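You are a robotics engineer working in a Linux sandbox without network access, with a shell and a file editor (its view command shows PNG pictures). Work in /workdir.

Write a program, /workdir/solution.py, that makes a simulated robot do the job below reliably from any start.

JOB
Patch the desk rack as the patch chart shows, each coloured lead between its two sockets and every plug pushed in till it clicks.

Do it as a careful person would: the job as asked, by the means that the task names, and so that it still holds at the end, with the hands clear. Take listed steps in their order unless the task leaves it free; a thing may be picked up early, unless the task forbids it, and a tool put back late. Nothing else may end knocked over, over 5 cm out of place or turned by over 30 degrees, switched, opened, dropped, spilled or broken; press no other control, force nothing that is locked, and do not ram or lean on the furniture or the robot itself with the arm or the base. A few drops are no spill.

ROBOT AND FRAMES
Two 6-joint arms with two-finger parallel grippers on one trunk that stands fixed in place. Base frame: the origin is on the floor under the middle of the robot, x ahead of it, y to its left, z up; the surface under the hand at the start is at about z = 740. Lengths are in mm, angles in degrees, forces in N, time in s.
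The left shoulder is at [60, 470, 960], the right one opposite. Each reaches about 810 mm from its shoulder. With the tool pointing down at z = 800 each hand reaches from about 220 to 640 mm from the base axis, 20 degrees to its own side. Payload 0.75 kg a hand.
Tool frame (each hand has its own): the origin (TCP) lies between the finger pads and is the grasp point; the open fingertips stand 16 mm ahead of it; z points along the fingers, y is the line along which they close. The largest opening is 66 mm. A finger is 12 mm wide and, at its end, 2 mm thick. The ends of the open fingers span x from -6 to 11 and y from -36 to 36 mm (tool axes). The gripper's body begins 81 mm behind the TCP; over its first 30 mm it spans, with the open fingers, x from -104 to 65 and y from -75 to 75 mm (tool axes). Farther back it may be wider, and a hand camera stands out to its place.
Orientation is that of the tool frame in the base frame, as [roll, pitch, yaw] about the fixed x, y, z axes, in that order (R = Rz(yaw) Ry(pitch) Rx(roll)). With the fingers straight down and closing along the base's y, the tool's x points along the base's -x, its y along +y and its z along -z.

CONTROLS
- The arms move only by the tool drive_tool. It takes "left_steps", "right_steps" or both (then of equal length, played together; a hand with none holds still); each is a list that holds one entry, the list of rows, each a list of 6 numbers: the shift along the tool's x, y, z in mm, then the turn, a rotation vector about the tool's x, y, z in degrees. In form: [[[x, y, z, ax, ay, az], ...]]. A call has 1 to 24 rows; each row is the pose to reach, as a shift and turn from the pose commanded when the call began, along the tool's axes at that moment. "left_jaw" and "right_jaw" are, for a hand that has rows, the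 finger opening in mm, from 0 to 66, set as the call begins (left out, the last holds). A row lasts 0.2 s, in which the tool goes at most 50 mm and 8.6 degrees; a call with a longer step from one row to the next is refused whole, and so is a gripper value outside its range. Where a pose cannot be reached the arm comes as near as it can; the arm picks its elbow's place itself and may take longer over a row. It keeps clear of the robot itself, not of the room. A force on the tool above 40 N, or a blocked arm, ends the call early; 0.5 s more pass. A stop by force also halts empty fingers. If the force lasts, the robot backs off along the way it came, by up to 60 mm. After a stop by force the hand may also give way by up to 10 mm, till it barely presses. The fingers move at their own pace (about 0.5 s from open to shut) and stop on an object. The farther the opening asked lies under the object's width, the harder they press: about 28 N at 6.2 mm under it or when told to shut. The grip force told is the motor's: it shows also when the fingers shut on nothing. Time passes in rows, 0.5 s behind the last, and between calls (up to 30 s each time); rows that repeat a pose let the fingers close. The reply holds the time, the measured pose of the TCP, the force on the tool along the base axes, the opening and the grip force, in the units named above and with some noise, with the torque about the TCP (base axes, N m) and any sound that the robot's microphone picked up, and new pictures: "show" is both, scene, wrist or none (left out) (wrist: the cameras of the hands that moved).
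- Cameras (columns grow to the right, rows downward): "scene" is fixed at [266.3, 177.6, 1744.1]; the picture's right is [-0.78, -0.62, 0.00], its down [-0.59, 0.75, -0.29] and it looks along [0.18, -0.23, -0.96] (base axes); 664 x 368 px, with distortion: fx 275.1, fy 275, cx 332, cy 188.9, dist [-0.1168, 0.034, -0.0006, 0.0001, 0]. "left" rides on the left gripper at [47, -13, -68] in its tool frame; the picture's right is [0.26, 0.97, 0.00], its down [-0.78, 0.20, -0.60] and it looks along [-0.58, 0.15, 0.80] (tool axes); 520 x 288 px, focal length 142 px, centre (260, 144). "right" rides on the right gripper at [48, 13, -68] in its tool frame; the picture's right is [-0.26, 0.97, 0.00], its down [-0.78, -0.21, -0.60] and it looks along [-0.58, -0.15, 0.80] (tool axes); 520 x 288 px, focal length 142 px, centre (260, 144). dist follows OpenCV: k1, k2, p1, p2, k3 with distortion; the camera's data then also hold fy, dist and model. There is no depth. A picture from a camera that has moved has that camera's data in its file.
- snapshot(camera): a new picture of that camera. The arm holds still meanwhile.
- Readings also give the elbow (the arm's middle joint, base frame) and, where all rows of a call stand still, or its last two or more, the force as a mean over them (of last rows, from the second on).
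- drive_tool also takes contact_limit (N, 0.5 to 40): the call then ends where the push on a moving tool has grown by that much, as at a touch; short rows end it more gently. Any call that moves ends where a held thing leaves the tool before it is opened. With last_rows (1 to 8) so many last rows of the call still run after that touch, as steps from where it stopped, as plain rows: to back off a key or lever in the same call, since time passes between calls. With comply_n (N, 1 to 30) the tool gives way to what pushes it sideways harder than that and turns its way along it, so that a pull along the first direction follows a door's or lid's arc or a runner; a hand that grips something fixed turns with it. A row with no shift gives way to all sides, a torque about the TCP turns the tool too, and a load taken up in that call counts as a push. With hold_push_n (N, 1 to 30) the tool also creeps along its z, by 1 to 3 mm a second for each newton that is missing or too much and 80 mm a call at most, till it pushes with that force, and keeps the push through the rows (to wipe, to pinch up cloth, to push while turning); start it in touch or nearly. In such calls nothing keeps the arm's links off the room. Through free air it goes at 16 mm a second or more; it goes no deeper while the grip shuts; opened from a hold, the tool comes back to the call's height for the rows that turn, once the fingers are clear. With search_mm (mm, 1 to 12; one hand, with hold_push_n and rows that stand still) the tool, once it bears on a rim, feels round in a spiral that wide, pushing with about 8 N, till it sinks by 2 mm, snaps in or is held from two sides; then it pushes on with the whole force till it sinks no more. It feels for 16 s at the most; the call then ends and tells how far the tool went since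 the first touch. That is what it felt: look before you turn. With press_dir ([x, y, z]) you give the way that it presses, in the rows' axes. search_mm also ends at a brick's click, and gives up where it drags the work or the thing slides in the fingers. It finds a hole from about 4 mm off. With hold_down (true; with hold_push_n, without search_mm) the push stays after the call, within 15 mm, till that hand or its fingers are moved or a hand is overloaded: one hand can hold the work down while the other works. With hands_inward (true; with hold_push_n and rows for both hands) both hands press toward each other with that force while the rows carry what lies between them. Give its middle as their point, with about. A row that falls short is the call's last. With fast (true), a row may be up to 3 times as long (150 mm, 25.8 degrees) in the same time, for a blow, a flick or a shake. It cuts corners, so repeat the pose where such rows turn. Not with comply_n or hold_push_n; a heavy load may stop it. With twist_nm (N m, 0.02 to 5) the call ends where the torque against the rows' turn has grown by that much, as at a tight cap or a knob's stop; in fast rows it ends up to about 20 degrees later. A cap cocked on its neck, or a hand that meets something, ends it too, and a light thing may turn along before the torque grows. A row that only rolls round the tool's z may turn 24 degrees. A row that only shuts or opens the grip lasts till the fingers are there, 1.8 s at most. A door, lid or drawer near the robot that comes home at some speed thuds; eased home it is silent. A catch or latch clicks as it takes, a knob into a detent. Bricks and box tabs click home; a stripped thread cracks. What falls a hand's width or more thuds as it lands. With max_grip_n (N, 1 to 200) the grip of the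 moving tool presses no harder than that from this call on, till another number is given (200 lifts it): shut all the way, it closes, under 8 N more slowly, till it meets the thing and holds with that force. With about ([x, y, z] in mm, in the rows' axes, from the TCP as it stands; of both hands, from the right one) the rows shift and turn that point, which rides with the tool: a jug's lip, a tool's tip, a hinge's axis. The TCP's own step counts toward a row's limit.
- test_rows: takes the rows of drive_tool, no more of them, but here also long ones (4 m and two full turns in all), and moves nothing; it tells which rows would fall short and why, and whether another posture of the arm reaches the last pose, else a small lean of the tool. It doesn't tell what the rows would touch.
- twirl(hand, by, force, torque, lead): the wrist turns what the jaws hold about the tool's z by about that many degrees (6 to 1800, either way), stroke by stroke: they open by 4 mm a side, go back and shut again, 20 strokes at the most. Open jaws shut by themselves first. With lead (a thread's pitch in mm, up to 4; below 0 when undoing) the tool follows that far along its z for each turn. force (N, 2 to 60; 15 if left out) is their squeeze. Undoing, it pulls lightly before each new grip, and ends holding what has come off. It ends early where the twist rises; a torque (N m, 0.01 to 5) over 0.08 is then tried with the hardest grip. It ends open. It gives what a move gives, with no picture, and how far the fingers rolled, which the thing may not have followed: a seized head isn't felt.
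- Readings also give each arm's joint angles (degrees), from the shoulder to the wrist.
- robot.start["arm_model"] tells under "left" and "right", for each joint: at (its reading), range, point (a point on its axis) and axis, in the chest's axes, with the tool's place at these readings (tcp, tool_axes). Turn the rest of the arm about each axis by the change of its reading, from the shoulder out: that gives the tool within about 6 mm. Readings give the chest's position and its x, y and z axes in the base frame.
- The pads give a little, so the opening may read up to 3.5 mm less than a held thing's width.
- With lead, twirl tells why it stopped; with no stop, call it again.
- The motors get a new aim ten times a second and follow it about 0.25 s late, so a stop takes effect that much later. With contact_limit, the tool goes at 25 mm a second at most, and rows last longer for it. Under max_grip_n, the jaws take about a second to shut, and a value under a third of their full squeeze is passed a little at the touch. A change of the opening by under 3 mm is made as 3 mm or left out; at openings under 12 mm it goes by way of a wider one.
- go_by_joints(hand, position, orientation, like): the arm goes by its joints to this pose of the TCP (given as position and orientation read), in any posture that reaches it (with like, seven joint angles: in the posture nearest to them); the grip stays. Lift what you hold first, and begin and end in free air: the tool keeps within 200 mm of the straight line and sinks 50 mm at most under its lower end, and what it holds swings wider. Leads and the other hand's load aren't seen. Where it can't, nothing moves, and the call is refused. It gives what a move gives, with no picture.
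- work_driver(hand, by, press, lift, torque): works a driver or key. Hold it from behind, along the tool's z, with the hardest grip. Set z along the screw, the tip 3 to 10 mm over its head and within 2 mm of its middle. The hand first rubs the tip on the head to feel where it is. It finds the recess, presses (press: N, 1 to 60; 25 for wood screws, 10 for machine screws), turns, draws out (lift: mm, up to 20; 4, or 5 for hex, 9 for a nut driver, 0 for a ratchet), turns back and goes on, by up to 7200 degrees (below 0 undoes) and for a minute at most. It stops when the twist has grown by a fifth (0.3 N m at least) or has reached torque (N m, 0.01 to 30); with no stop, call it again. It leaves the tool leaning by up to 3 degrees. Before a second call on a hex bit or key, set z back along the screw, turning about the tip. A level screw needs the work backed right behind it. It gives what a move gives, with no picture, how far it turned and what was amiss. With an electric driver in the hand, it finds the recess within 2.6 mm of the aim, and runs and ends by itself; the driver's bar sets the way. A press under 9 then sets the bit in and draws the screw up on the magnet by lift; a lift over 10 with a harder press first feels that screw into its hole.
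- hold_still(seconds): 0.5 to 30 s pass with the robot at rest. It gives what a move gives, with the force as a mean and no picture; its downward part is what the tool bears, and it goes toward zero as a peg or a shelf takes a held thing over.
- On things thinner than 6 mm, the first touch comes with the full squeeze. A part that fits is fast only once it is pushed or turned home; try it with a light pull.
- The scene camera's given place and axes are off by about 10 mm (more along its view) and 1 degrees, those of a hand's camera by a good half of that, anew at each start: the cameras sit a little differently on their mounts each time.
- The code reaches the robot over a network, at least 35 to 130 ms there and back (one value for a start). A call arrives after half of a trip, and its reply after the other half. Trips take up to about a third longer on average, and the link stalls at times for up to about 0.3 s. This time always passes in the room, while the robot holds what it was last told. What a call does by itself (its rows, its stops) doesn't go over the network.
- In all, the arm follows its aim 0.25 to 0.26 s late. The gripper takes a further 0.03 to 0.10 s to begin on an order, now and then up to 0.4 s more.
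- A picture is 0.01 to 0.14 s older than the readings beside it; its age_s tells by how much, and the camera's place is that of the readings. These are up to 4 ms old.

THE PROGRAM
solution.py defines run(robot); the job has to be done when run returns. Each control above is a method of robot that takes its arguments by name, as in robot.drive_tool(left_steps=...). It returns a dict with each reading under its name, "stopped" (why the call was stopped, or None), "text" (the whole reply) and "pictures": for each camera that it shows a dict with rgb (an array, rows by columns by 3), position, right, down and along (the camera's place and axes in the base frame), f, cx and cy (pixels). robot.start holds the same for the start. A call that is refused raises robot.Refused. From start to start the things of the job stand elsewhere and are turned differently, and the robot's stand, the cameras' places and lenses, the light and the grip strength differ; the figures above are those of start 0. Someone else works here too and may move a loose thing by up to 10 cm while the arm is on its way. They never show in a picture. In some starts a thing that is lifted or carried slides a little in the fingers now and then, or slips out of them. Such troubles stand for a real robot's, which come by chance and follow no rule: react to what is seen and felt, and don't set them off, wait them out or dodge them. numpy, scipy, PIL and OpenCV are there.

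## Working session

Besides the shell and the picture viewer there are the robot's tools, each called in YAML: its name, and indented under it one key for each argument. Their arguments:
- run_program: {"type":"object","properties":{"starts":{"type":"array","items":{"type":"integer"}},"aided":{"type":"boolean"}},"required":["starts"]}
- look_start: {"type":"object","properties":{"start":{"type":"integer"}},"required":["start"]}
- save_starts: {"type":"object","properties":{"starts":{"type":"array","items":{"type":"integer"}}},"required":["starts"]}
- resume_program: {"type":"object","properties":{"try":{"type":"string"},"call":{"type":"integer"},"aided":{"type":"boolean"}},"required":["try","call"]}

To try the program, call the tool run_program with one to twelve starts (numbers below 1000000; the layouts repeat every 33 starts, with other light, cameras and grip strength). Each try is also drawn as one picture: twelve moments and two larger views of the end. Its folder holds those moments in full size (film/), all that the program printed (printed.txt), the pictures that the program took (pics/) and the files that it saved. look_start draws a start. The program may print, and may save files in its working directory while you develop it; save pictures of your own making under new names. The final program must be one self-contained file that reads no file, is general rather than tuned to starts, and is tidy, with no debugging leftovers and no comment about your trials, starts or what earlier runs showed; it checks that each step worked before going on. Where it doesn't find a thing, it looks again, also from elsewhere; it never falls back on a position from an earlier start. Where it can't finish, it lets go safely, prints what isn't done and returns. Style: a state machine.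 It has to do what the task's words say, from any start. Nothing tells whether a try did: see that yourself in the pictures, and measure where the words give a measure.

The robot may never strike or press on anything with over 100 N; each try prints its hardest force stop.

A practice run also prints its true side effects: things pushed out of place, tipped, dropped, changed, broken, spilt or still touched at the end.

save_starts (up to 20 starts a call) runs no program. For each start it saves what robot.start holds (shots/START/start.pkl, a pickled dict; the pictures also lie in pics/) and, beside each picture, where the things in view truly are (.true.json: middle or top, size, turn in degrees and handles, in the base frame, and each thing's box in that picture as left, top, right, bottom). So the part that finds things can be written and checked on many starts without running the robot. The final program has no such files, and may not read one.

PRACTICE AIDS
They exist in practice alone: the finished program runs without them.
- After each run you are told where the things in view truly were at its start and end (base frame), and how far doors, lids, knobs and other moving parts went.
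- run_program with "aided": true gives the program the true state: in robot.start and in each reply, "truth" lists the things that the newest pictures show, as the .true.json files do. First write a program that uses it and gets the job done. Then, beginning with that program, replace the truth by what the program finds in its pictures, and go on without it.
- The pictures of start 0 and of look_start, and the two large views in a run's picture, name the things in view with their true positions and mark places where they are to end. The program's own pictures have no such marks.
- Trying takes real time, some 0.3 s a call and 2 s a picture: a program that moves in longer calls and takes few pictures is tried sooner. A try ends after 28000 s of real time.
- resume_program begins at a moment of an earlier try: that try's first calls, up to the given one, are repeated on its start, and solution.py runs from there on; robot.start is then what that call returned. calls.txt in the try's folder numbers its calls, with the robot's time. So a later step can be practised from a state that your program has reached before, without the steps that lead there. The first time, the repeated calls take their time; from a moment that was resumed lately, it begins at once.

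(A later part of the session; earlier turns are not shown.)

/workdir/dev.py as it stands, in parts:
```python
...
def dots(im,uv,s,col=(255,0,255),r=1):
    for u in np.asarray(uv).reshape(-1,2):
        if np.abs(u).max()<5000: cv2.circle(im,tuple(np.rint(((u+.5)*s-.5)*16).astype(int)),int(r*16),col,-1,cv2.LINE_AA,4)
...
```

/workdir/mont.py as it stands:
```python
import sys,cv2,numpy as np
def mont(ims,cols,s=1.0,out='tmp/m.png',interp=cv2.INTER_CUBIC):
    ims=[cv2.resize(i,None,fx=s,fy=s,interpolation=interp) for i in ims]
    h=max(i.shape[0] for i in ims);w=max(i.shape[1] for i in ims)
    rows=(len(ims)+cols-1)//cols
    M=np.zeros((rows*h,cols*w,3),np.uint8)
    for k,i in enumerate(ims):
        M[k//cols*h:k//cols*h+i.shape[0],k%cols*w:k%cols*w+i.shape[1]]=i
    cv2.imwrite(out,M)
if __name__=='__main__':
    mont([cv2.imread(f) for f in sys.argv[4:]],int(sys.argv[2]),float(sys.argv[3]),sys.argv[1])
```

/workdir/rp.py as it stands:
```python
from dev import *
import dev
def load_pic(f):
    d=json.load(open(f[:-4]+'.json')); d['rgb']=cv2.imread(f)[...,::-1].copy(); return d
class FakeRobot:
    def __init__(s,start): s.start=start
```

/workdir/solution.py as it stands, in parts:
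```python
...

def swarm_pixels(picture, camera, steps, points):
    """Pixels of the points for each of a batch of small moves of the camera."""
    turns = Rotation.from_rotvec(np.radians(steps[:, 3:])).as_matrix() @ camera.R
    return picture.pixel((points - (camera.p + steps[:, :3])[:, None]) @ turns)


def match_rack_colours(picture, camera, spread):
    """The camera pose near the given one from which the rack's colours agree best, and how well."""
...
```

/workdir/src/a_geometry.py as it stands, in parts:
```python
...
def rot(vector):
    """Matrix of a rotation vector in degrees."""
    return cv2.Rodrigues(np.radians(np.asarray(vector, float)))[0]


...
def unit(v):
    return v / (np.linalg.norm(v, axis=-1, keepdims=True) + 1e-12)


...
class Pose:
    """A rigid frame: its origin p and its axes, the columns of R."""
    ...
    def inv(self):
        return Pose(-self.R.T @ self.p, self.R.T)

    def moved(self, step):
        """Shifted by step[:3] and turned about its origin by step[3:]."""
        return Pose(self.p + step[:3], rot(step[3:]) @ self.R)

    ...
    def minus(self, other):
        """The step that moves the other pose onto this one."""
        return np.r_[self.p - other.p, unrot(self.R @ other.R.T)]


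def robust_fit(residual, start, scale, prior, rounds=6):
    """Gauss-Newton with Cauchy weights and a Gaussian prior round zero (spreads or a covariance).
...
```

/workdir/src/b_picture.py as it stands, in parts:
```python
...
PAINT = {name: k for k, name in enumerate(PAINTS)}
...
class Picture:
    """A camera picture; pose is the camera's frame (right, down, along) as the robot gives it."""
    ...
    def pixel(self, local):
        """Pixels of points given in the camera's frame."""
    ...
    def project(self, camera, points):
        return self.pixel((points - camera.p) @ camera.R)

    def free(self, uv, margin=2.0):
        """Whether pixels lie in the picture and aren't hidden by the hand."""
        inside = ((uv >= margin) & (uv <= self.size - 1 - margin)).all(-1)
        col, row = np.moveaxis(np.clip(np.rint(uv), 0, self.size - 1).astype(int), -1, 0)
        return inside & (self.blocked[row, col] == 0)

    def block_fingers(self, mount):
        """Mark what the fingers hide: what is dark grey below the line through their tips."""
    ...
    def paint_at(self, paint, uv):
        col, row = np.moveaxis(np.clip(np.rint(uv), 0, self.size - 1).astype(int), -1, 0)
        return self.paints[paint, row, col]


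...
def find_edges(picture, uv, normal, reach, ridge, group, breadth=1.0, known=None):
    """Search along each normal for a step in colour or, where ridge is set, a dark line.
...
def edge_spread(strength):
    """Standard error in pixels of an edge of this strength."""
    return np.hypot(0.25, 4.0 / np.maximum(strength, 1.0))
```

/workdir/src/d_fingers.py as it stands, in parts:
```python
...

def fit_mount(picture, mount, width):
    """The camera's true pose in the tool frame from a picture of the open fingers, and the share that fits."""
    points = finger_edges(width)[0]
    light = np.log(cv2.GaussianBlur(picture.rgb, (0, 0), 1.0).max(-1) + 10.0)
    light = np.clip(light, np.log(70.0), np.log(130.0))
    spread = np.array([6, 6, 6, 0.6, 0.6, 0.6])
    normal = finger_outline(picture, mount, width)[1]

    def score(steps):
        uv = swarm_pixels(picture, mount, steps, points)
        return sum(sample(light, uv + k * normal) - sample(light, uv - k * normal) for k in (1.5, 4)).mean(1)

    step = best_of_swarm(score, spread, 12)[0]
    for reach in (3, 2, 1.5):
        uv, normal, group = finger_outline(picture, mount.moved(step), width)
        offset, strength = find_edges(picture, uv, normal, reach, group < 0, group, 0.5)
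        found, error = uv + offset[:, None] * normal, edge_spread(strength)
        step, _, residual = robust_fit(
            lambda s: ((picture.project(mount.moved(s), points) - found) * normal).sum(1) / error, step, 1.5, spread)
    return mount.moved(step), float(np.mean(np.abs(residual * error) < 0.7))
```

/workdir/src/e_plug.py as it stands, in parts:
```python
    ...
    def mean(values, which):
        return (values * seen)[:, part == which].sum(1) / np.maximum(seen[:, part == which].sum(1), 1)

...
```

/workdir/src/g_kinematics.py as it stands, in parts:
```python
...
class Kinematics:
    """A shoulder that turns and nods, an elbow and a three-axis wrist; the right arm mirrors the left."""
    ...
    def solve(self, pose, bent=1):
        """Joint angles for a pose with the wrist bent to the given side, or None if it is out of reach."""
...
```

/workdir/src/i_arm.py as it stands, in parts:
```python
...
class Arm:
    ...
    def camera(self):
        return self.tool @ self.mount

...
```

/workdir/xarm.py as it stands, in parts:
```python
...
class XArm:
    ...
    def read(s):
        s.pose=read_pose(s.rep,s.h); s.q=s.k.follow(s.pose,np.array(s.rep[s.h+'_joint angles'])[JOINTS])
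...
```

View /workdir/tmp/m.png

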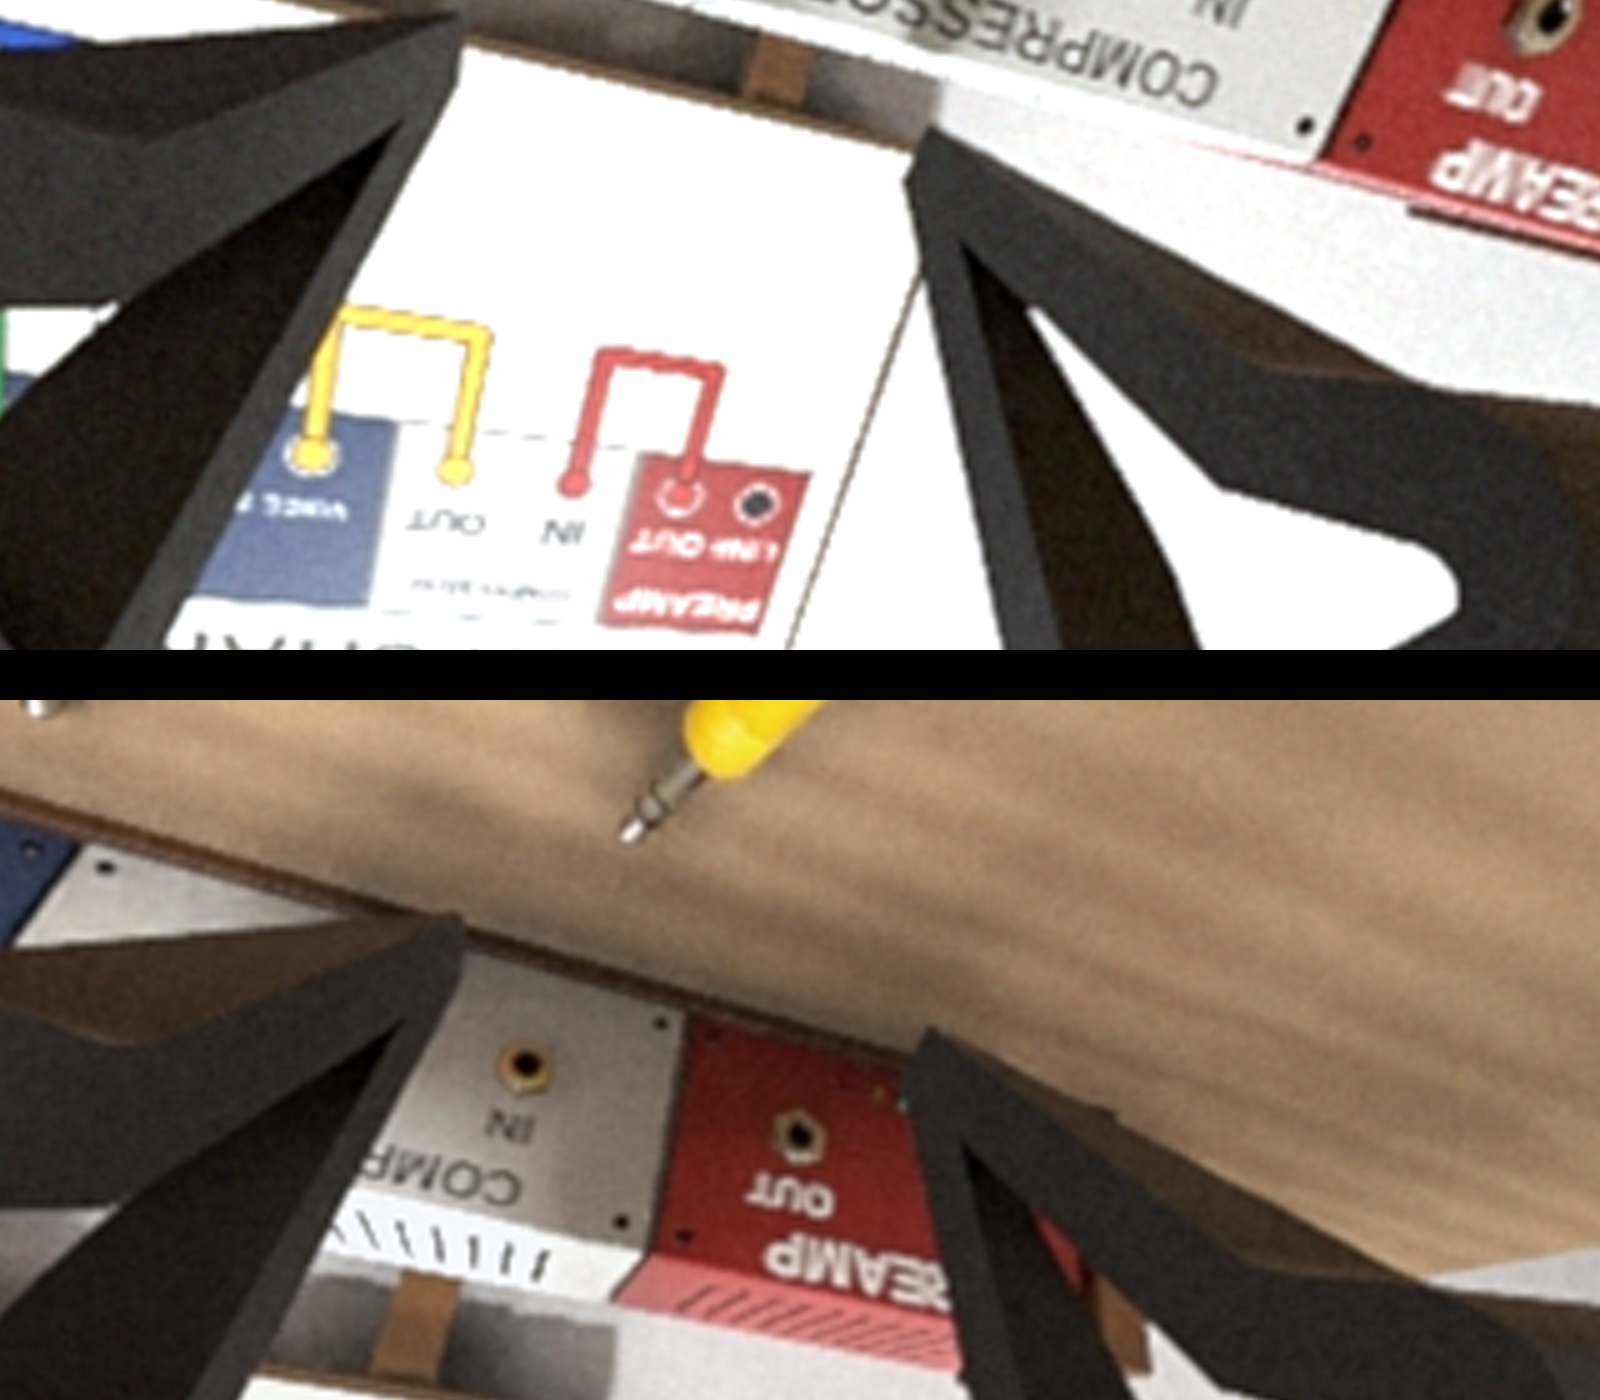

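```bash
cd /workdir; cp -r src tmp/src_v1; cat > src/c_rack.py <<'E'


# ---------------------------------------------------------------- the rack
# Desk frame: origin on the desk under the middle of the rack's face, x into the rack, y to the left.

RACK = dict(top=70.0, foot=6.0, depth=60.5, b1=141.5, b2=279.0, b3=392.0, pitch=8.0, v0=12.5, v1=49.0,
            inset=6.8, c1=210.3, c2=336.0, s0=12.0, s1=64.0, sx=-0.4, sz=34.0, nut=2.85, hole=3.3, p0=50.0, p1=34.1, p2=25.2, fx=0.0,
            sill=-2.0, footx=0.0, led=13.5)
MODULE_PAINTS = ("red", "white", "blue", "green", "cream")
VENT_COUNTS = (10, 13, 31, 13, 10)
SOCKET_Y = np.array([361.2, 310.8, 244.6, 176.4, 100.3, 50.15, 0, -50.15, -100.3, -176.4, -244.6, -310.8, -361.2])

# Kinds of marks. Two probes lie across a mark, inside and outside it (mm); its inside may be known to be dark;
# it is used from a least scale on (pixels per mm), with a worth in the search and a weight in the fit.
OUTLINE, SILL, SEAM, VENT, VENT_END, SCREW, LAMP, RIM, NUT = range(9)
INSIDE, OUTSIDE, DARK, LEAST, WORTH, WEIGHT = np.array([
    (-1.5, 1.5, 0, 0.1, 1.0, 0.75),
    (-1.5, 1.5, 1, 0.1, 1.0, 0.6),
    (-2.5, 2.5, 0, 0.2, 2.0, 0.5),
    (0.0, 3.0, 1, 0.55, 0.0, 1.0),
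    (-1.5, 1.5, 1, 0.5, 0.0, 0.65),
    (0.0, 3.5, 1, 0.4, 2.0, 0.9),
    (0.0, 3.5, 0, 0.4, 1.0, 0.0),
    (-1.8, 1.7, 1, 0.45, 6.0, 0.9),
    (-2.3, 2.7, 0, 0.2, 3.0, 0.0)]).T


def rack_marks(m=RACK):
    """Points on the rack's marks: place, direction along and across the edge, kind, and the mark they belong to."""
    seams = np.array([m["b3"], m["b2"], m["b1"], -m["b1"], -m["b2"], -m["b3"]])
    centres = (m["c2"], m["c1"], 0, -m["c1"], -m["c2"])
    rows = []

    def add(points, along, across, kind):
        mark = rows[-1][-1] + 1 if rows else 0
        rows.extend([*point, *a, *b, kind, mark] for point, a, b in zip(*np.broadcast_arrays(points, along, across)))

    def add_ring(centre, radius, count, kind):
        outward = np.array([rot(360 / count * k * X) @ Y for k in range(count)])
        add(centre + radius * outward, np.cross(X, outward), outward, kind)

    for k, count in enumerate(VENT_COUNTS):
        for ys in np.linspace(seams[k] - 8, seams[k + 1] + 8, count // 4 * 5).reshape(-1, 5):
            add([(m["fx"], y, m["top"]) for y in ys], Y, X, OUTLINE)
            add([(m["depth"], y, m["top"]) for y in ys], Y, X, OUTLINE)
            add([(m["footx"], y, m["foot"]) for y in ys], Y, X + Z, OUTLINE)
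            add([(m["sill"], y, 0) for y in ys], Y, -X - Z, SILL)
        vents = centres[k] + (np.arange(count) - (count - 1) / 2) * m["pitch"]
        add([(x, y, m["top"]) for y in vents for x in (18, 30, 42)], X, Y, VENT)
        add([(m["v0"], y, m["top"]) for y in vents], Y, -X, VENT_END)
        add([(m["v1"], y, m["top"]) for y in vents], Y, X, VENT_END)
        for y in (seams[k] - m["inset"], seams[k + 1] + m["inset"]):
            for z in (m["s0"], m["s1"]):
                add_ring((m["sx"], y, z), 0, 4, SCREW)
        for y in (-12, -4, 4, 12):
            add_ring((-0.7, centres[k] + y, m["led"]), 0, 4, LAMP)
        for half in (0, 30) if k else ():
            add([(x + half, seams[k], m["top"]) for x in np.linspace(5, 25, 4)], X, Y, SEAM)
            add([(0, seams[k], z + half) for z in np.linspace(13, 33, 4)], Z, Y, SEAM)
    half = [m["c2"] + m["p2"], m["c2"] - m["p2"], m["c1"] + m["p1"], m["c1"] - m["p1"], 2 * m["p0"], m["p0"]]
    for y in half + [0] + [-y for y in half[::-1]]:
        add_ring((-m["nut"], y, m["sz"]), m["hole"], 12, RIM)
        add_ring((-m["nut"] / 2, y, m["sz"]), 7.5, 8, NUT)
    rows = np.array(rows)
    return rows[:, :3], rows[:, 3:6], rows[:, 6:9], rows[:, 9].astype(int), rows[:, 10].astype(int)


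RACK_MARKS = rack_marks()


def search_rack(picture, desk_z):
    """Where in the base frame the rack's colours show best in a picture of the whole desk."""
    m = RACK
    seams = np.array([m["b3"], m["b2"], m["b1"], -m["b1"], -m["b2"], -m["b3"]])
    rows = []
    for k, name in enumerate(MODULE_PAINTS):
        for y in np.arange(seams[k + 1] + 6, seams[k] - 5, 16):
            rows += [(x, y, m["top"], PAINT[name]) for x in (5, 55)]
            rows += [(-15, y, 0, PAINT["wood"]), (m["depth"] + 10, y, m["top"], PAINT["wood"])]
    rows = np.array(rows)
    origins = np.array([(x, y, desk_z) for x in np.arange(380, 720, 6.0) for y in np.arange(-280, 280, 6.0)])
    uv = picture.project(picture.pose, origins[:, None] + rows[:, :3])
    return origins[np.argmax((picture.paint_at(rows[:, 3].astype(int), uv) * picture.free(uv, 0)).sum(1))]


def mark_pixels(picture, camera, marks=None):
    """For each point of the marks: its pixel, its normal, its scale across the edge, and whether it can be made out."""
    points, along, across, kind, _ = marks or RACK_MARKS
    uv = picture.project(camera, points)
    tangent = picture.project(camera, points + along) - uv
    sideways = picture.project(camera, points + across) - uv
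    normal = np.where((kind == VENT_END)[:, None], unit(sideways), unit(tangent)[:, ::-1] * [1, -1])
    scale = (normal * sideways).sum(1)
    clear = (np.abs(scale) > LEAST[kind]) & ((kind != VENT_END) | (np.linalg.norm(tangent, axis=1) > 0.8))
    clear &= (points[:, 0] < 1) | (camera.p[2] > RACK["top"] + 10)
    return uv, normal * np.sign(scale)[:, None], np.abs(scale), clear


def lock_on_rack(picture, prior, cover, reach=22):
    """The step from a prior camera pose at which most marks show where they should, their worth and its share."""
    points, _, _, kind, mark = RACK_MARKS
    uv, normal, scale, clear = mark_pixels(picture, prior)
    index = np.flatnonzero(clear & (WORTH[kind] > 0) & (np.abs(uv - picture.centre) < picture.size / 2 + 10).all(1))
    index = index[np.bincount(mark[index], minlength=mark[-1] + 1)[mark[index]] > 1]
    if len(index) < 20:
        return np.zeros(6), 0.0, 0.0
    image = np.log(cv2.GaussianBlur(picture.rgb, (0, 0), 0.7) + 15.0)
    image[picture.blocked > 0] = np.nan
    border = reach + 30
    image = np.pad(image, ((border, border), (border, border), (0, 0)), constant_values=np.nan)
    windows = np.lib.stride_tricks.sliding_window_view(image, (2 * reach + 1,) * 2, axis=(0, 1))

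    def probe(offset):
        pixels = np.sign(offset[kind]) * np.clip(np.abs(offset[kind]) * scale, 2.4 * np.abs(offset / (OUTSIDE - INSIDE))[kind], 12)
        col, row = np.rint(uv + pixels[:, None] * normal + 30)[index].astype(int).T
        return windows[row, col]

    change = np.nan_to_num(probe(OUTSIDE) - probe(INSIDE))
    _, first, count = np.unique(mark[index], return_index=True, return_counts=True)
    kinds = kind[index[first]]
    change = np.add.reduceat(change, first) / np.bincount(mark)[mark[index[first]], None, None, None] ** 0.5
    change /= count[:, None, None, None] ** 0.5
    table = np.where(DARK[kinds, None, None] > 0, change.mean(1), np.sqrt((change ** 2).mean(1)))
    table = np.tanh(table / 0.5)
    table = ((table - table.mean((1, 2), keepdims=True)) * WORTH[kinds, None, None]).astype(np.float32)

    middles = np.add.reduceat(points[index], first) / count[:, None]
    at = picture.project(prior, middles)
    slope = np.stack([(picture.project(prior.moved(0.01 * e), middles) - at) * 100 for e in np.eye(6)], 0)
    pull, flat = np.linalg.inv(cover), slope.reshape(6, -1)

    def score(steps, tables):
        cell = np.clip(np.rint(steps @ flat).astype(np.int32) + reach + 1, 0, 2 * reach + 2)
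        return tables[np.arange(len(tables)), cell[..., 1::2], cell[..., 0::2]].sum(-1)

    rng = np.random.default_rng(0)
    steps = rng.normal(size=(8000, 1, 6)) @ np.linalg.cholesky(2 * cover).T
    for slack, keep in ((2, 60), (2, 40), (1, 30), (1, 20), (1, 12), (0, 8), (0, 4), (0, 1)):
        tables = np.array([cv2.dilate(t, np.ones((2 * slack + 1,) * 2)) for t in table])
        tables = np.pad(tables, ((0, 0), (1, 1), (1, 1)))
        values = score(steps, tables) - 0.15 * ((steps @ pull) * steps).sum(-1)
        order = np.argsort(-values.max(1))[:keep]
        best = steps[order, values.argmax(1)[order]]
        root = np.linalg.cholesky(np.linalg.inv(2 * pull + flat @ flat.T / len(middles) / (0.5 + 0.5 * slack) ** 2))
        steps = best[:, None] + (rng.normal(size=(keep, 60, 6)) * np.linspace(0, 1.2, 60)[:, None]) @ root.T
    seen = WORTH[kinds] @ picture.free(picture.project(prior.moved(best[0]), middles), 0)
    value = float(score(best[0], tables))
    return best[0], value, value / (seen + 1)


def measure_rack(picture, camera, reach, marks=None):
    """Edge points of the rack found near where the camera pose expects them, with their standard errors."""
    kind, mark = (marks or RACK_MARKS)[3:]
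    uv, normal, _, clear = mark_pixels(picture, camera, marks)
    index = np.flatnonzero(clear & (WEIGHT[kind] > 0) & picture.free(uv, reach + 2))
    if len(index) < 10:
        return index[:0], uv[:0], normal[:0], uv[:0, 0]
    uv, normal, kind = uv[index], normal[index], kind[index]
    offset, strength = find_edges(picture, uv, normal, reach, INSIDE[kind] == 0, mark[index],
                                  np.where(np.isin(kind, (VENT_END, SCREW, RIM)), 0.3, 1.0),
                                  np.outer(DARK[kind], np.ones(3)))
    good = strength > 5
    return index[good], (uv + offset[:, None] * normal)[good], normal[good], (edge_spread(strength) / WEIGHT[kind])[good]


def track_rack(picture, prior, cover):
    """The camera's pose that best fits both the rack and the prior, its covariance, and how much agrees."""
    step, value, share = lock_on_rack(picture, prior, 4 * cover)
    after = cover
    for reach in (2, 1.5, 1.5):
        index, found, normal, error = measure_rack(picture, prior.moved(step), reach)
        if len(index) < 15:
            return prior, cover, 0.0, 0.0
        points = RACK_MARKS[0][index]
        step, after, _ = robust_fit(
            lambda s: ((picture.project(prior.moved(s), points) - found) * normal).sum(1) / (2 * error),
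            step, 0.75, cover)
    return prior.moved(step), after, value, share
E
python3 - <<'E'
import re
s=open('/workdir/src/d_fingers.py').read()
s=s.replace('''def fit_mount(''','''def swarm_pixels(picture, camera, steps, points):
    """Pixels of the points for each of a batch of small moves of the camera."""
    turns = Rotation.from_rotvec(np.radians(steps[:, 3:])).as_matrix() @ camera.R
    return picture.pixel((points - (camera.p + steps[:, :3])[:, None]) @ turns)


def fit_mount(''')
open('/workdir/src/d_fingers.py','w').write(s)
E
cat > r5.py <<'E'
from rp import *
V=pickle.load(open('tmp/V3.pkl','rb')); O=pickle.load(open('tmp/r8.pkl','rb')); st=pickle.load(open('shots/10/start.pkl','rb'))
for n,o in O.items():
    V.append(dict(run='008_start10',i=n,h=o['h'],tag='',pic=Picture(load_pic(o['f'])),q=o['q'],mount=Pose(*o['mount']),kin=Kinematics(st,o['h']),cam=Pose(*o['cam'])))
cov=np.diag([3,3,3,.5,.5,.5])**2
for v in V:
    v['pic'].block_fingers(v['mount']); t=time.time()
    s,val,sh=lock_on_rack(v['pic'],v['cam'],cov*2)
    cam,aft,_,_=track_rack(v['pic'],v['cam'].moved(s),cov/4)
    print(v['run'][:3],v['i'],v['h'][0],v['tag'],round(val,1),round(sh,2),s,cam.minus(v['cam']),round(time.time()-t,2)); v['cam0']=v['cam'];v['cam']=cam;v['val']=val;v['share']=sh
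pickle.dump(V,open('tmp/V4.pkl','wb'))
E
python3 r5.py
```

```text
004 0 r start 28.1 0.33 [-3.65  1.7   4.64 -0.16  0.21 -0.33] [-1.75  3.19  3.62 -0.55  0.41 -0.16] 0.14
004 0 l start 20.2 0.43 [ 0.41  0.01 -0.94  0.13 -0.2   0.08] [-0.72 -0.93 -0.27  0.05  0.01  0.09] 0.12
004 2 l a 35.1 0.42 [-0.95  1.57  1.7  -0.28  0.36 -0.13] [ 0.48 -0.13  1.32  0.02  0.44  0.  ] 0.11
004 3 l b 48.7 0.51 [-8.45 -0.26  1.85 -0.25  0.1  -0.43] [-9.32 -1.61  3.18  0.03  0.23 -0.26] 0.1
004 4 l c 41.4 0.53 [-9.62 -0.4   0.15 -0.35 -0.37 -0.48] [-10.51  -1.81   0.98  -0.01  -0.04  -0.26] 0.08
004 5 l c2 44.6 0.49 [-9.36 -3.08  1.65  0.01  0.31  0.28] [-11.25  -2.3    2.7    0.05   0.46   0.22] 0.08
004 6 l c3 37.4 0.48 [-7.67  0.71  1.42  0.3   0.29 -0.07] [-10.    -0.34   2.39   0.42   0.55   0.41] 0.1
004 8 l e 43.0 0.44 [-3.87  2.63  5.08 -0.21  0.58 -0.23] [-4.19  3.54  6.97 -0.32  0.8  -0.22] 0.12
004 10 l g 51.7 0.28 [-0.25  2.75  4.74 -0.33  0.95 -0.27] [ 2.4   2.06  5.27 -0.29  1.67 -0.09] 0.12
004 11 l h 39.8 0.29 [-0.84 -2.86  1.04  0.25  0.31  0.39] [-0.05 -1.97  2.33  0.18  0.71  0.41] 0.14
004 12 l i 54.8 0.41 [-2.09  2.39  3.51 -0.29  1.19 -0.08] [ 0.03  2.87  5.71 -0.21  2.12 -0.16] 0.09
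004 13 l j 41.7 0.3 [ 1.02  1.92 -0.27 -1.09  1.17 -0.5 ] [ 1.88  2.44  1.67 -0.9   1.99 -0.25] 0.08
005 0 r start 28.1 0.33 [-3.65  1.7   4.64 -0.16  0.21 -0.33] [-1.82  3.18  3.66 -0.55  0.41 -0.15] 0.12
005 0 l start 20.4 0.45 [-1.46 -1.75  1.87  0.12  0.21  0.15] [-1.05 -2.25  2.25  0.11  0.25  0.15] 0.12
005 2 l a 45.8 0.3 [-0.12 -1.82  0.35  0.11 -0.07  0.15] [-0.17 -2.04  1.51  0.1   0.29  0.28] 0.12
005 8 l front 50.4 0.76 [-0.46 -1.91 -0.09 -0.07  0.06  0.13] [-1.37 -0.19 -0.28 -0.07  0.12 -0.38] 0.05
005 9 l front 65.5 0.7 [ 1.68  0.74 -1.29  0.1  -0.19  0.18] [ 1.83  0.48 -0.83  0.   -0.    0.23] 0.06
005 10 l front 79.0 0.7 [ 1.03  2.   -1.11  0.01 -0.24 -0.29] [ 2.26  1.53 -0.88 -0.05  0.04 -0.07] 0.06
005 15 l top 53.4 0.26 [-3.17  0.99  5.42 -0.    0.49  0.13] [ 0.13  2.36  7.36 -0.1   1.27  0.  ] 0.13
005 16 l top 52.5 0.31 [-2.84  3.04  9.05  0.18  1.25  0.07] [-0.05  1.8  11.04  0.39  2.02  0.35] 0.11
005 17 l top 59.3 0.4 [-0.86 -0.94  6.94 -0.33  1.81 -0.2 ] [ 1.21 -2.77  7.91  0.03  2.41  0.01] 0.1
005 18 l work 28.4 0.28 [ 1.33  3.78  1.38 -1.16  1.68 -0.38] [ 2.32  4.71  0.57 -1.37  2.12 -0.41] 0.07
005 19 l work 44.8 0.34 [ 1.62  3.65  1.51 -0.99  1.85 -0.35] [ 1.7   2.33  3.17 -0.39  2.17 -0.14] 0.08
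005 20 l work 50.1 0.33 [ 1.36  1.2   2.37 -0.63  2.05 -0.07] [ 1.89  2.06  2.88 -0.6   2.24 -0.15] 0.1
005 21 l work 44.1 0.33 [-0.28  1.34  3.3  -0.21  1.36 -0.17] [0.65 0.38 3.79 0.03 1.92 0.07] 0.1
005 22 l work 25.9 0.26 [-0.5   0.91  1.66 -0.66  1.3  -0.19] [ 1.24  0.82  1.51 -0.4   2.05 -0.  ] 0.07
005 49 l park 31.5 0.3 [-4.96  6.06  4.63  0.45  0.17 -0.01] [-5.43  7.7   6.03  0.27  0.62  0.12] 0.07
005 50 r a 90.7 0.4 [-2.01  3.09  3.29 -0.45  0.56 -0.67] [-1.39  3.92  5.36 -0.45  1.03 -0.85] 0.16
005 57 r front 49.7 0.68 [-1.63  3.08  4.66  0.2   1.    0.16] [-3.3   2.55  6.76  0.41  1.46  0.59] 0.06
005 63 r top 65.4 0.32 [-1.7   4.24  5.84 -0.65  0.75 -0.58] [ 1.32  1.98  6.55 -0.36  1.41 -0.5 ] 0.12
005 64 r top 77.8 0.49 [ 4.24 -0.81 -0.23  0.29  0.85  0.31] [ 3.48 -0.56  0.19  0.18  0.73  0.21] 0.1
005 65 r top 54.1 0.45 [-2.85 -2.65  5.78  0.64  1.2   0.54] [-1.59 -0.96  8.45  0.22  2.03  0.15] 0.09
005 66 r work 25.4 0.32 [-5.3  15.5   0.66  0.27 -0.76  0.46] [-5.44 12.99  7.61  0.95  0.26  0.37] 0.06
005 67 r work 53.5 0.45 [-0.95 -2.84  3.55  0.41  1.58  0.1 ] [ 0.95 -2.19  4.44  0.09  2.34  0.07] 0.08
005 68 r work 54.7 0.4 [-3.07 -5.01  7.74  0.27  1.1   0.25] [-2.58 -5.07  9.79  0.08  1.69  0.07] 0.08
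005 69 r work 50.6 0.4 [-1.69 -3.7   4.28  0.32  1.33  0.22] [-1.09 -4.21  4.96  0.67  1.71  0.22] 0.08
005 70 r work 54.4 0.41 [-3.21 -1.67  4.75 -0.55  0.89 -0.39] [-1.71 -2.33  5.25 -0.4   1.68 -0.31] 0.09
005 97 r park 24.0 0.3 [ 2.66  0.07  3.4  -0.06  0.36  0.18] [ 2.01 -0.92  3.53 -0.04  0.53  0.1 ] 0.06
007 0 r start 27.7 0.39 [-5.64  2.42  3.06 -0.24 -0.09  0.01] [-5.06  2.52  2.76 -0.08 -0.09 -0.08] 0.12
007 0 l start 23.5 0.49 [-1.04  0.64 -1.55  0.01 -0.22 -0.35] [-1.53  0.85 -1.08 -0.09 -0.17 -0.17] 0.12
007 6 l finger 44.4 0.55 [ 3.28 -1.19 -3.61 -0.51  0.22 -0.26] [ 2.92 -0.51 -2.8  -0.38  0.2  -0.3 ] 0.12
007 12 l cal 73.6 0.32 [ 0.73  0.07 -0.69 -0.17  0.24 -0.08] [-0.02 -0.41 -0.65  0.03  0.04  0.04] 0.15
007 13 l cal 84.5 0.39 [ 1.1   0.56 -0.62  0.05  0.07 -0.06] [ 0.57 -0.39 -0.97  0.07  0.03  0.04] 0.15
007 14 l cal 85.4 0.54 [ 0.2   0.48 -5.11  0.07 -0.88  0.2 ] [ 1.53 -0.52 -3.34  0.21 -0.25  0.26] 0.13
007 15 l cal 63.8 0.64 [ 2.19 -0.42  0.27 -0.37  0.74 -0.  ] [ 1.27 -0.45 -0.23 -0.18  0.38  0.02] 0.08
007 16 l cal 102.1 0.5 [ 1.89  0.34 -0.22  0.06  0.45 -0.09] [ 1.19 -0.75 -0.83  0.11  0.23  0.08] 0.14
007 17 l cal 42.9 0.35 [ 2.71  3.39 -1.62  0.74  0.46  0.45] [ 1.36  3.5  -0.53  0.88  0.22  0.51] 0.09
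007 18 l cal 34.7 0.62 [ 0.6  -0.88 -1.41  0.64 -0.64  0.03] [-0.38 -0.64 -0.68  0.54 -0.36  0.4 ] 0.05
007 19 l cal 35.2 0.64 [ 0.26  0.14 -0.84 -0.46 -0.14 -0.1 ] [ 0.09 -0.23 -0.66 -0.2  -0.19 -0.15] 0.05
007 20 l cal 43.3 0.34 [ 0.25 -4.87 -1.86  0.03 -0.64 -0.16] [ 0.14 -4.93 -2.28 -0.04 -0.63 -0.15] 0.09
007 21 l cal 39.4 0.38 [-0.08 -2.47  0.71  0.62 -0.27 -0.15] [-0.23 -2.92  0.4   0.65 -0.48 -0.09] 0.07
007 78 r finger 49.3 0.57 [-1.33  0.21 -3.62 -0.01 -1.11  0.44] [-1.24 -0.87 -2.38  0.05 -0.83  0.33] 0.1
007 84 r cal 82.9 0.35 [-1.01  2.84  2.47 -0.39  0.41 -0.47] [ 0.19  0.72 -0.02 -0.07  0.19 -0.11] 0.15
007 85 r cal 98.0 0.45 [-2.42  0.27 -1.43 -0.1  -0.51  0.09] [-0.55  0.37 -1.56 -0.07 -0.22 -0.02] 0.16
007 86 r cal 105.4 0.56 [ 1.82  0.46 -3.08 -0.23 -0.09 -0.35] [ 2.37  0.46 -2.56 -0.27  0.12 -0.3 ] 0.14
007 87 r cal 61.1 0.65 [-0.15  0.43 -0.94  0.08 -0.07  0.04] [-0.12  0.91 -0.7  -0.08 -0.03 -0.15] 0.08
007 88 r cal 108.7 0.56 [ 2.67  2.36 -3.3  -0.31  1.21 -0.3 ] [ 2.56  1.28 -3.85 -0.24  1.03 -0.16] 0.15
007 89 r cal 64.6 0.52 [ 0.74  1.06 -1.95 -0.05 -0.09 -0.08] [ 0.49  0.62 -1.65  0.   -0.13  0.04] 0.09
007 90 r cal 33.9 0.62 [-1.23 -1.87 -6.74 -0.31 -0.09  0.1 ] [-0.52 -0.06 -6.62 -0.09  0.37 -0.06] 0.06
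007 92 r cal 47.8 0.41 [ 0.51  1.23 -0.12 -0.16 -0.04 -0.05] [ 0.86  0.94 -1.31  0.07  0.02  0.11] 0.09
007 93 r cal 44.1 0.45 [ 0.03  0.22  0.64 -0.3   0.24 -0.19] [ 0.52  0.74 -1.13 -0.01 -0.15  0.08] 0.07
008 7 l  81.9 0.34 [ 0.36  1.19 -2.97 -0.28 -0.12 -0.17] [-0.49 -0.24 -1.31  0.02 -0.15  0.01] 0.17
008 9 l  77.6 0.38 [ 0.54 -0.53 -1.03  0.12 -0.08  0.05] [ 0.48  0.17 -0.78 -0.02  0.09 -0.09] 0.15
008 10 l  81.6 0.49 [ 0.43  0.35 -1.1  -0.26  0.06 -0.04] [ 0.46 -0.22 -1.08 -0.06  0.01 -0.04] 0.13
008 11 l  48.5 0.43 [-0.07 -0.19 -0.72 -0.03 -0.03  0.01] [ 0.3  -0.88 -1.34 -0.   -0.05  0.04] 0.09
008 13 l  0.0 0.0 [0. 0. 0. 0. 0. 0.] [0. 0. 0. 0. 0. 0.] 0.0
008 14 l  0.0 0.0 [0. 0. 0. 0. 0. 0.] [0. 0. 0. 0. 0. 0.] 0.0
008 15 l  0.0 0.0 [0. 0. 0. 0. 0. 0.] [0. 0. 0. 0. 0. 0.] 0.0
008 17 l  0.0 0.0 [0. 0. 0. 0. 0. 0.] [0. 0. 0. 0. 0. 0.] 0.0
008 18 l  0.0 0.0 [0. 0. 0. 0. 0. 0.] [0. 0. 0. 0. 0. 0.] 0.0
008 19 l  33.2 0.54 [-2.39  4.35 -4.   -0.09  0.11 -0.11] [-2.45  3.63 -4.97  0.06  0.09  0.  ] 0.06
008 27 l  37.1 0.49 [-2.05  1.79 -4.36  0.36  0.55  0.44] [-1.32  1.61 -5.18  0.45  0.49  0.22] 0.07
008 35 l  36.6 0.46 [-2.07  3.06 -5.41  0.07  0.14  0.21] [-1.47  2.53 -5.66  0.27  0.32  0.13] 0.07
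008 37 l  41.1 0.48 [-2.7   2.22 -4.88  0.6  -0.17  0.2 ] [-2.78  2.47 -4.88  0.46 -0.15  0.18] 0.07
008 38 l  41.9 0.48 [-1.35  2.63 -5.01  0.13  0.64  0.21] [-1.27  2.68 -5.41  0.31  0.48  0.12] 0.07
008 40 l  31.0 0.41 [-2.99  4.64 -6.44 -0.4  -0.41  0.02] [-3.28  4.42 -5.78 -0.46 -0.58 -0.17] 0.06
008 41 l  39.3 0.44 [-2.41  2.45 -5.73  0.33 -0.03  0.24] [-1.88  2.45 -5.57  0.4   0.12  0.13] 0.07
008 42 l  53.6 0.45 [-0.32  0.92 -0.75 -0.48 -0.12 -0.18] [-0.46  0.31 -0.89 -0.18 -0.28 -0.01] 0.08
008 45 l  52.3 0.42 [ 0.42  0.81 -0.39  0.08 -0.08 -0.18] [ 0.37 -0.47 -1.36 -0.03 -0.05 -0.01] 0.1
008 46 l  13.2 0.46 [-3.47  6.65 -2.67 -0.03  0.3   0.02] [-3.03  6.5  -3.61  0.08  0.25 -0.02] 0.05
008 48 l  1.7 0.19 [ 0.96  0.84  1.34 -0.05 -0.12 -0.06] [ 0.96  0.84  1.34 -0.05 -0.12 -0.06] 0.03
008 49 l  0.4 0.1 [ 1.19  0.12  1.45 -0.15 -0.2   0.09] [ 1.19  0.12  1.45 -0.15 -0.2   0.09] 0.02
008 50 l  0.7 0.16 [ 0.83 -1.01  1.4  -0.1  -0.14  0.04] [ 0.83 -1.01  1.4  -0.1  -0.14  0.04] 0.02
008 52 l  12.5 0.46 [-2.7   2.16 -4.94  0.31  0.22  0.25] [-2.58  1.38 -4.65  0.27  0.16  0.16] 0.05
008 53 l  29.8 0.62 [-1.65  2.69 -4.32  0.43  0.04 -0.19] [-2.24  2.76 -5.28  0.39  0.1   0.23] 0.06
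008 61 l  36.8 0.55 [-3.44  5.84 -6.3  -0.59 -0.47  0.11] [-2.36  5.22 -6.52 -0.24 -0.25 -0.09] 0.07
008 68 l  41.0 0.55 [-3.71  4.76 -5.41 -0.14 -0.51  0.16] [-2.42  4.17 -4.9   0.    0.01  0.03] 0.07
008 74 l  42.3 0.55 [-2.26  3.18 -5.6   0.74  0.08  0.53] [-1.74  4.06 -5.42  0.74  0.27  0.3 ] 0.07
008 75 l  40.1 0.51 [-2.23  6.53 -5.53  0.05  0.15  0.14] [-1.63  5.1  -5.63  0.23  0.29  0.11] 0.07
008 77 l  34.4 0.52 [-1.43  7.52 -5.2  -0.33  0.68 -0.1 ] [-1.28  6.42 -6.34 -0.2   0.39 -0.03] 0.06
008 78 l  31.2 0.52 [-2.24  6.8  -4.87 -0.18  0.22  0.16] [-2.31  5.77 -4.36 -0.15  0.16 -0.02] 0.06
008 79 l  36.9 0.49 [-1.58  6.98 -5.4  -0.29  0.49  0.11] [-1.14  6.6  -5.64 -0.25  0.52 -0.07] 0.06
008 81 l  52.1 0.52 [-3.51  5.23 -4.7  -0.28 -0.27 -0.1 ] [-2.35  3.87 -4.7  -0.11  0.01 -0.06] 0.09
008 85 r  79.4 0.34 [-3.54  3.23  2.11 -0.43 -0.07 -0.52] [-0.24  1.45  1.17 -0.11  0.31 -0.19] 0.16
008 86 r  81.3 0.4 [-2.88  3.24 -1.42 -0.46 -0.74 -0.34] [-0.71  1.11 -0.76 -0.2  -0.19 -0.12] 0.14
008 88 r  88.2 0.5 [-0.65 -0.14 -1.56  0.05 -0.29 -0.1 ] [ 0.02  0.51 -0.96  0.02 -0.   -0.06] 0.14
008 89 r  55.2 0.45 [ 1.61 -0.49 -0.03  0.05  0.3   0.03] [ 1.25  0.85 -0.52  0.03  0.21 -0.01] 0.1
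008 90 r  48.9 0.66 [ 0.19 -0.28 -1.03  0.13  0.07  0.16] [-0.61 -0.74  0.08  0.15  0.26 -0.13] 0.08
008 91 r  20.1 0.53 [-0.04 -4.2  -0.89  1.02  0.02  0.51] [ 1.1  -2.85 -1.24  0.7  -0.09  0.74] 0.05
008 93 r  17.7 0.55 [-0.79  0.21  0.3   0.49  0.27 -0.41] [ 0.14  0.46  0.51  0.06  0.21 -0.08] 0.04
008 94 r  14.4 0.45 [-2.61 -0.48  0.73  0.5  -0.07 -0.55] [-1.51  0.01  0.59 -0.01 -0.13 -0.22] 0.04
008 95 r  48.1 0.63 [ 0.42 -0.23  1.5  -0.2   0.86 -0.34] [-0.12  0.75  0.97 -0.06  0.65 -0.38] 0.07
008 96 r  38.5 0.5 [-1.34 -5.01 -0.74  1.01 -0.93  0.66] [-1.14 -4.27 -1.35  0.89 -0.82  0.53] 0.06
008 103 r  52.0 0.55 [-1.76 -0.75 -0.27  0.31 -0.4  -0.13] [-0.78 -0.93 -0.9   0.33 -0.36  0.11] 0.07
008 110 r  47.7 0.54 [-1.07 -0.67 -1.24  0.17 -0.33  0.02] [-0.53 -0.55 -0.9   0.19 -0.31  0.03] 0.07
008 115 r  45.8 0.48 [-0.75  0.22  0.96  0.08  0.05  0.05] [-0.38 -0.27 -0.71  0.1  -0.25  0.  ] 0.07
008 116 r  45.4 0.55 [-1.05  1.11 -0.05 -0.16 -0.17 -0.16] [-0.7  -0.14 -0.43  0.1  -0.31 -0.03] 0.06
008 117 r  43.6 0.54 [-1.65  0.77 -0.35  0.19 -0.57 -0.17] [-0.95 -0.36 -0.42  0.21 -0.5   0.02] 0.06
008 119 r  44.1 0.54 [-0.52  2.28  0.82 -0.66  0.05 -0.04] [-0.52  0.34 -0.01 -0.2  -0.25 -0.08] 0.07
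008 120 r  48.2 0.41 [-1.89 -1.41  1.23  0.62 -0.34  0.32] [-1.8  -0.94  0.13  0.46 -0.59  0.17] 0.08
008 122 r  65.6 0.52 [-0.19 -0.49  0.3  -0.05  0.06  0.07] [ 1.    1.36 -0.98 -0.03  0.07 -0.02] 0.09
008 123 r  16.6 0.66 [-2.   -1.28 -4.05 -0.28  0.54 -0.22] [-1.51 -0.33 -4.6  -0.21  0.45 -0.26] 0.04
008 125 r  1.6 0.26 [ 3.11 -3.11 -0.18 -0.27 -0.16 -0.48] [ 3.11 -3.11 -0.18 -0.27 -0.16 -0.48] 0.02
008 126 r  0.0 0.0 [0. 0. 0. 0. 0. 0.] [0. 0. 0. 0. 0. 0.] 0.0
008 127 r  0.0 0.0 [0. 0. 0. 0. 0. 0.] [0. 0. 0. 0. 0. 0.] 0.0
008 128 r  18.7 0.75 [-1.76 -3.6  -4.94 -0.06  0.35  0.12] [-1.5  -2.44 -5.51  0.06  0.27  0.07] 0.04
008 129 r  38.3 0.44 [-4.31 -1.66 -4.63 -0.41 -0.71 -0.23] [-3.72 -1.78 -4.05 -0.69 -0.25 -0.36] 0.07
008 136 r  37.9 0.41 [-4.41 -2.42 -3.92 -0.4  -0.72 -0.09] [-4.94 -2.83 -3.58 -0.23 -0.76 -0.07] 0.08
008 143 r  44.4 0.39 [-4.08 -3.96 -6.63  0.43 -0.9  -0.01] [-2.06 -2.64 -5.74 -0.27  0.04 -0.11] 0.08
008 149 r  36.0 0.32 [-2.68 -4.41 -4.62  1.22  0.2   0.23] [-1.77 -2.79 -6.01  0.05  0.18 -0.01] 0.08
008 150 r  45.2 0.4 [-3.71 -2.63 -6.    0.42 -0.6   0.31] [-3.52 -2.54 -5.04  0.47 -0.55  0.19] 0.08
008 151 r  37.9 0.33 [-3.66 -5.5  -5.78  1.84 -0.61  0.42] [-3.18 -4.16 -6.28  1.64 -0.54  0.39] 0.08
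008 152 r  36.8 0.36 [-3.29 -4.64 -7.13  1.15 -0.41  0.2 ] [-3.47 -3.67 -5.51  0.93 -0.59  0.17] 0.07
008 153 r  36.5 0.37 [-3.18 -5.35 -5.53  1.03 -0.27  0.2 ] [-3.52 -4.01 -5.01  1.12 -0.55  0.18] 0.08
008 154 r  35.9 0.38 [-3.66 -4.35 -6.07  0.64 -0.68  0.09] [-3.6  -3.33 -4.74  0.59 -0.67  0.1 ] 0.07
008 156 r  32.5 0.34 [-3.52 -4.57 -5.53  1.36 -0.68  0.22] [-3.15 -4.08 -5.44  1.25 -0.62  0.24] 0.07
008 157 r  29.0 0.3 [-3.26 -4.38 -4.73  0.97 -0.54  0.06] [-3.05 -4.61 -4.83  1.15 -0.53  0.2 ] 0.07
008 158 r  46.0 0.31 [-2.25 -0.31 -1.45  0.09 -1.04  0.14] [-1.53 -1.01 -1.07  0.34 -0.77  0.12] 0.1
```

```bash
cd /workdir; cat > ba3.py <<'E'
from dev import *
import dev
V=[v for v in pickle.load(open('tmp/V4.pkl','rb')) if v['val']>28 and not(v['run'][:3]=='008' and v['i'] in (38,40,41,75,77,78,116,117,152,153,154,156))]
fixed=['foot','footx','c1']+sys.argv[1:]
names=[k for k in RACK if k not in fixed and k!='led']; m=dict(RACK); N=len(names)
C=np.diag([4,4,4,.8,.8,.8])**2; Lc=np.linalg.inv(np.linalg.cholesky(C))
for v in V: v['c00']=v['cam']
for it in range(10):
    E=rack_marks(m); dev.RACK_MARKS=E; dev.RACK.update(m)
    dP=[(rack_marks({**m,k:m[k]+.01})[0]-E[0]) for k in names]
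    H=np.eye(N)*.3;g=np.zeros(N);rs=[];ks=[];back=[]
    for v in V:
        if it in (3,6): v['cam'],_,v['val'],v['share']=track_rack(v['pic'],v['cam'],C/2); v['c00']=v['cam']
        cam=v['cam']
        idx,f,nn,e=measure_rack(v['pic'],cam,2 if it<3 else 1.5,E)
        res=lambda c,P:((v['pic'].project(c,P)-f)*nn).sum(1)/e
        r=res(cam,E[0][idx]); A=np.stack([(res(cam.moved(.01*k),E[0][idx])-r)*100 for k in np.eye(6)],1); B=np.stack([(res(cam,(E[0]+d)[idx])-r)*100 for d in dP],1)
        w=.3/(1+(r/1.5)**2); rs.append(r*e);ks.append(E[3][idx]); v['rms']=np.median(np.abs(r*e))
        A=np.vstack([A,Lc]);B=np.vstack([B,np.zeros((6,N))]);r=np.r_[r,Lc@cam.minus(v['c00'])];w=np.r_[w,np.ones(6)]
        AA=A.T@(A*w[:,None]); AB=A.T@(B*w[:,None])
        H+=B.T@(B*w[:,None])-AB.T@np.linalg.solve(AA,AB); g+=B.T@(w*r)-AB.T@np.linalg.solve(AA,A.T@(w*r)); back.append((AA,AB,A.T@(w*r)))
    d=-np.linalg.solve(H,g)*1.3
    for k,x in zip(names,d): m[k]+=x
    for v,(AA,AB,Ar) in zip(V,back): v['cam']=v['cam'].moved(-np.linalg.solve(AA,Ar+AB@d))
    rs=np.concatenate(rs);ks=np.concatenate(ks)
    if it%3==0:print({k:round(float(x),2) for k,x in m.items()},[round(float(np.median(np.abs(rs[ks==k]))),2) for k in np.unique(ks)],(np.abs(rs)<.6).sum(),np.mean([v['share'] for v in V]))
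print(dict(zip(names,np.sqrt(np.diag(np.linalg.inv(H))).round(2).tolist())))
print([(v['run'][:3],v['i'],round(float(v['rms']),2)) for v in V if v['rms']>.35])
pickle.dump(V,open('tmp/V5.pkl','wb'))
S=4;W=820*S;H=90*S
acc=np.zeros((H,W,3));ws=np.zeros((H,W))
i,j=np.meshgrid(np.arange(W),np.arange(H)); P=np.stack([0*i,410-i/S,80-j/S],-1)
for v in V[::2]:
    cam=v['cam'];pic=v['pic']
    uv=pic.project(cam,P); im=cv2.remap(pic.rgb,uv.astype(np.float32),None,cv2.INTER_CUBIC); ok=pic.free(uv)
    a=np.gradient(uv,axis=0);b=np.gradient(uv,axis=1); res=np.abs(a[...,0]*b[...,1]-a[...,1]*b[...,0])/np.maximum(np.linalg.norm(a,axis=-1),np.linalg.norm(b,axis=-1)).clip(1e-6)*S
    w=ok*np.minimum(res,3)**5; acc+=im*w[...,None]; ws+=w
M=np.ascontiguousarray(np.clip(acc/ws[...,None].clip(1e-30),0,255).astype(np.uint8)[...,::-1])
pts=E[0][(E[0][:,0]<1)&(E[3]!=NUT)]; dots(M,np.stack([410-pts[:,1],80-pts[:,2]],1)*S,1,(255,0,255),1)
mont([M[:,:W//2],M[:,W//2:]],1,1.1)
E
python3 ba3.py
```

```text
{'top': 69.5, 'foot': 6.0, 'depth': 59.45, 'b1': 141.8, 'b2': 278.83, 'b3': 391.3, 'pitch': 8.02, 'v0': 12.25, 'v1': 48.33, 'inset': 6.85, 'c1': 210.3, 'c2': 335.58, 's0': 11.44, 's1': 63.39, 'sx': -0.44, 'sz': 33.64, 'nut': 2.94, 'hole': 3.35, 'p0': 50.04, 'p1': 34.13, 'p2': 25.0, 'fx': -0.34, 'sill': -2.11, 'footx': 0.0, 'led': 13.5} [0.29, 0.13, 0.37, 0.15, 0.27, 0.32, 0.28] 18626 0.4548109431330201
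{'top': 69.59, 'foot': 6.0, 'depth': 58.9, 'b1': 142.09, 'b2': 278.66, 'b3': 390.97, 'pitch': 8.01, 'v0': 11.97, 'v1': 47.91, 'inset': 6.9, 'c1': 210.3, 'c2': 335.3, 's0': 11.34, 's1': 63.55, 'sx': -0.49, 'sz': 33.79, 'nut': 3.12, 'hole': 3.41, 'p0': 50.02, 'p1': 34.14, 'p2': 24.88, 'fx': -0.63, 'sill': -2.11, 'footx': 0.0, 'led': 13.5} [0.15, 0.09, 0.21, 0.06, 0.16, 0.24, 0.23] 20777 0.4625057084959337
{'top': 69.6, 'foot': 6.0, 'depth': 58.88, 'b1': 142.14, 'b2': 278.65, 'b3': 391.09, 'pitch': 8.01, 'v0': 11.91, 'v1': 47.89, 'inset': 6.92, 'c1': 210.3, 'c2': 335.3, 's0': 11.38, 's1': 63.75, 'sx': -0.51, 'sz': 33.8, 'nut': 3.16, 'hole': 3.43, 'p0': 50.0, 'p1': 34.15, 'p2': 24.9, 'fx': -0.67, 'sill': -2.11, 'footx': 0.0, 'led': 13.5} [0.14, 0.09, 0.17, 0.06, 0.17, 0.24, 0.22] 20877 0.46130141927333557
{'top': 69.59, 'foot': 6.0, 'depth': 58.89, 'b1': 142.15, 'b2': 278.67, 'b3': 391.2, 'pitch': 8.01, 'v0': 11.91, 'v1': 47.89, 'inset': 6.92, 'c1': 210.3, 'c2': 335.32, 's0': 11.38, 's1': 63.87, 'sx': -0.51, 'sz': 33.8, 'nut': 3.16, 'hole': 3.43, 'p0': 50.0, 'p1': 34.15, 'p2': 24.92, 'fx': -0.66, 'sill': -2.11, 'footx': 0.0, 'led': 13.5} [0.14, 0.09, 0.17, 0.06, 0.17, 0.23, 0.22] 20919 0.46130141927333557
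{'top': 0.06, 'depth': 0.05, 'b1': 0.04, 'b2': 0.05, 'b3': 0.16, 'pitch': 0.0, 'v0': 0.05, 'v1': 0.06, 'inset': 0.03, 'c2': 0.07, 's0': 0.07, 's1': 0.07, 'sx': 0.04, 'sz': 0.06, 'nut': 0.03, 'hole': 0.01, 'p0': 0.02, 'p1': 0.03, 'p2': 0.05, 'fx': 0.05, 'sill': 0.02}
[]
```

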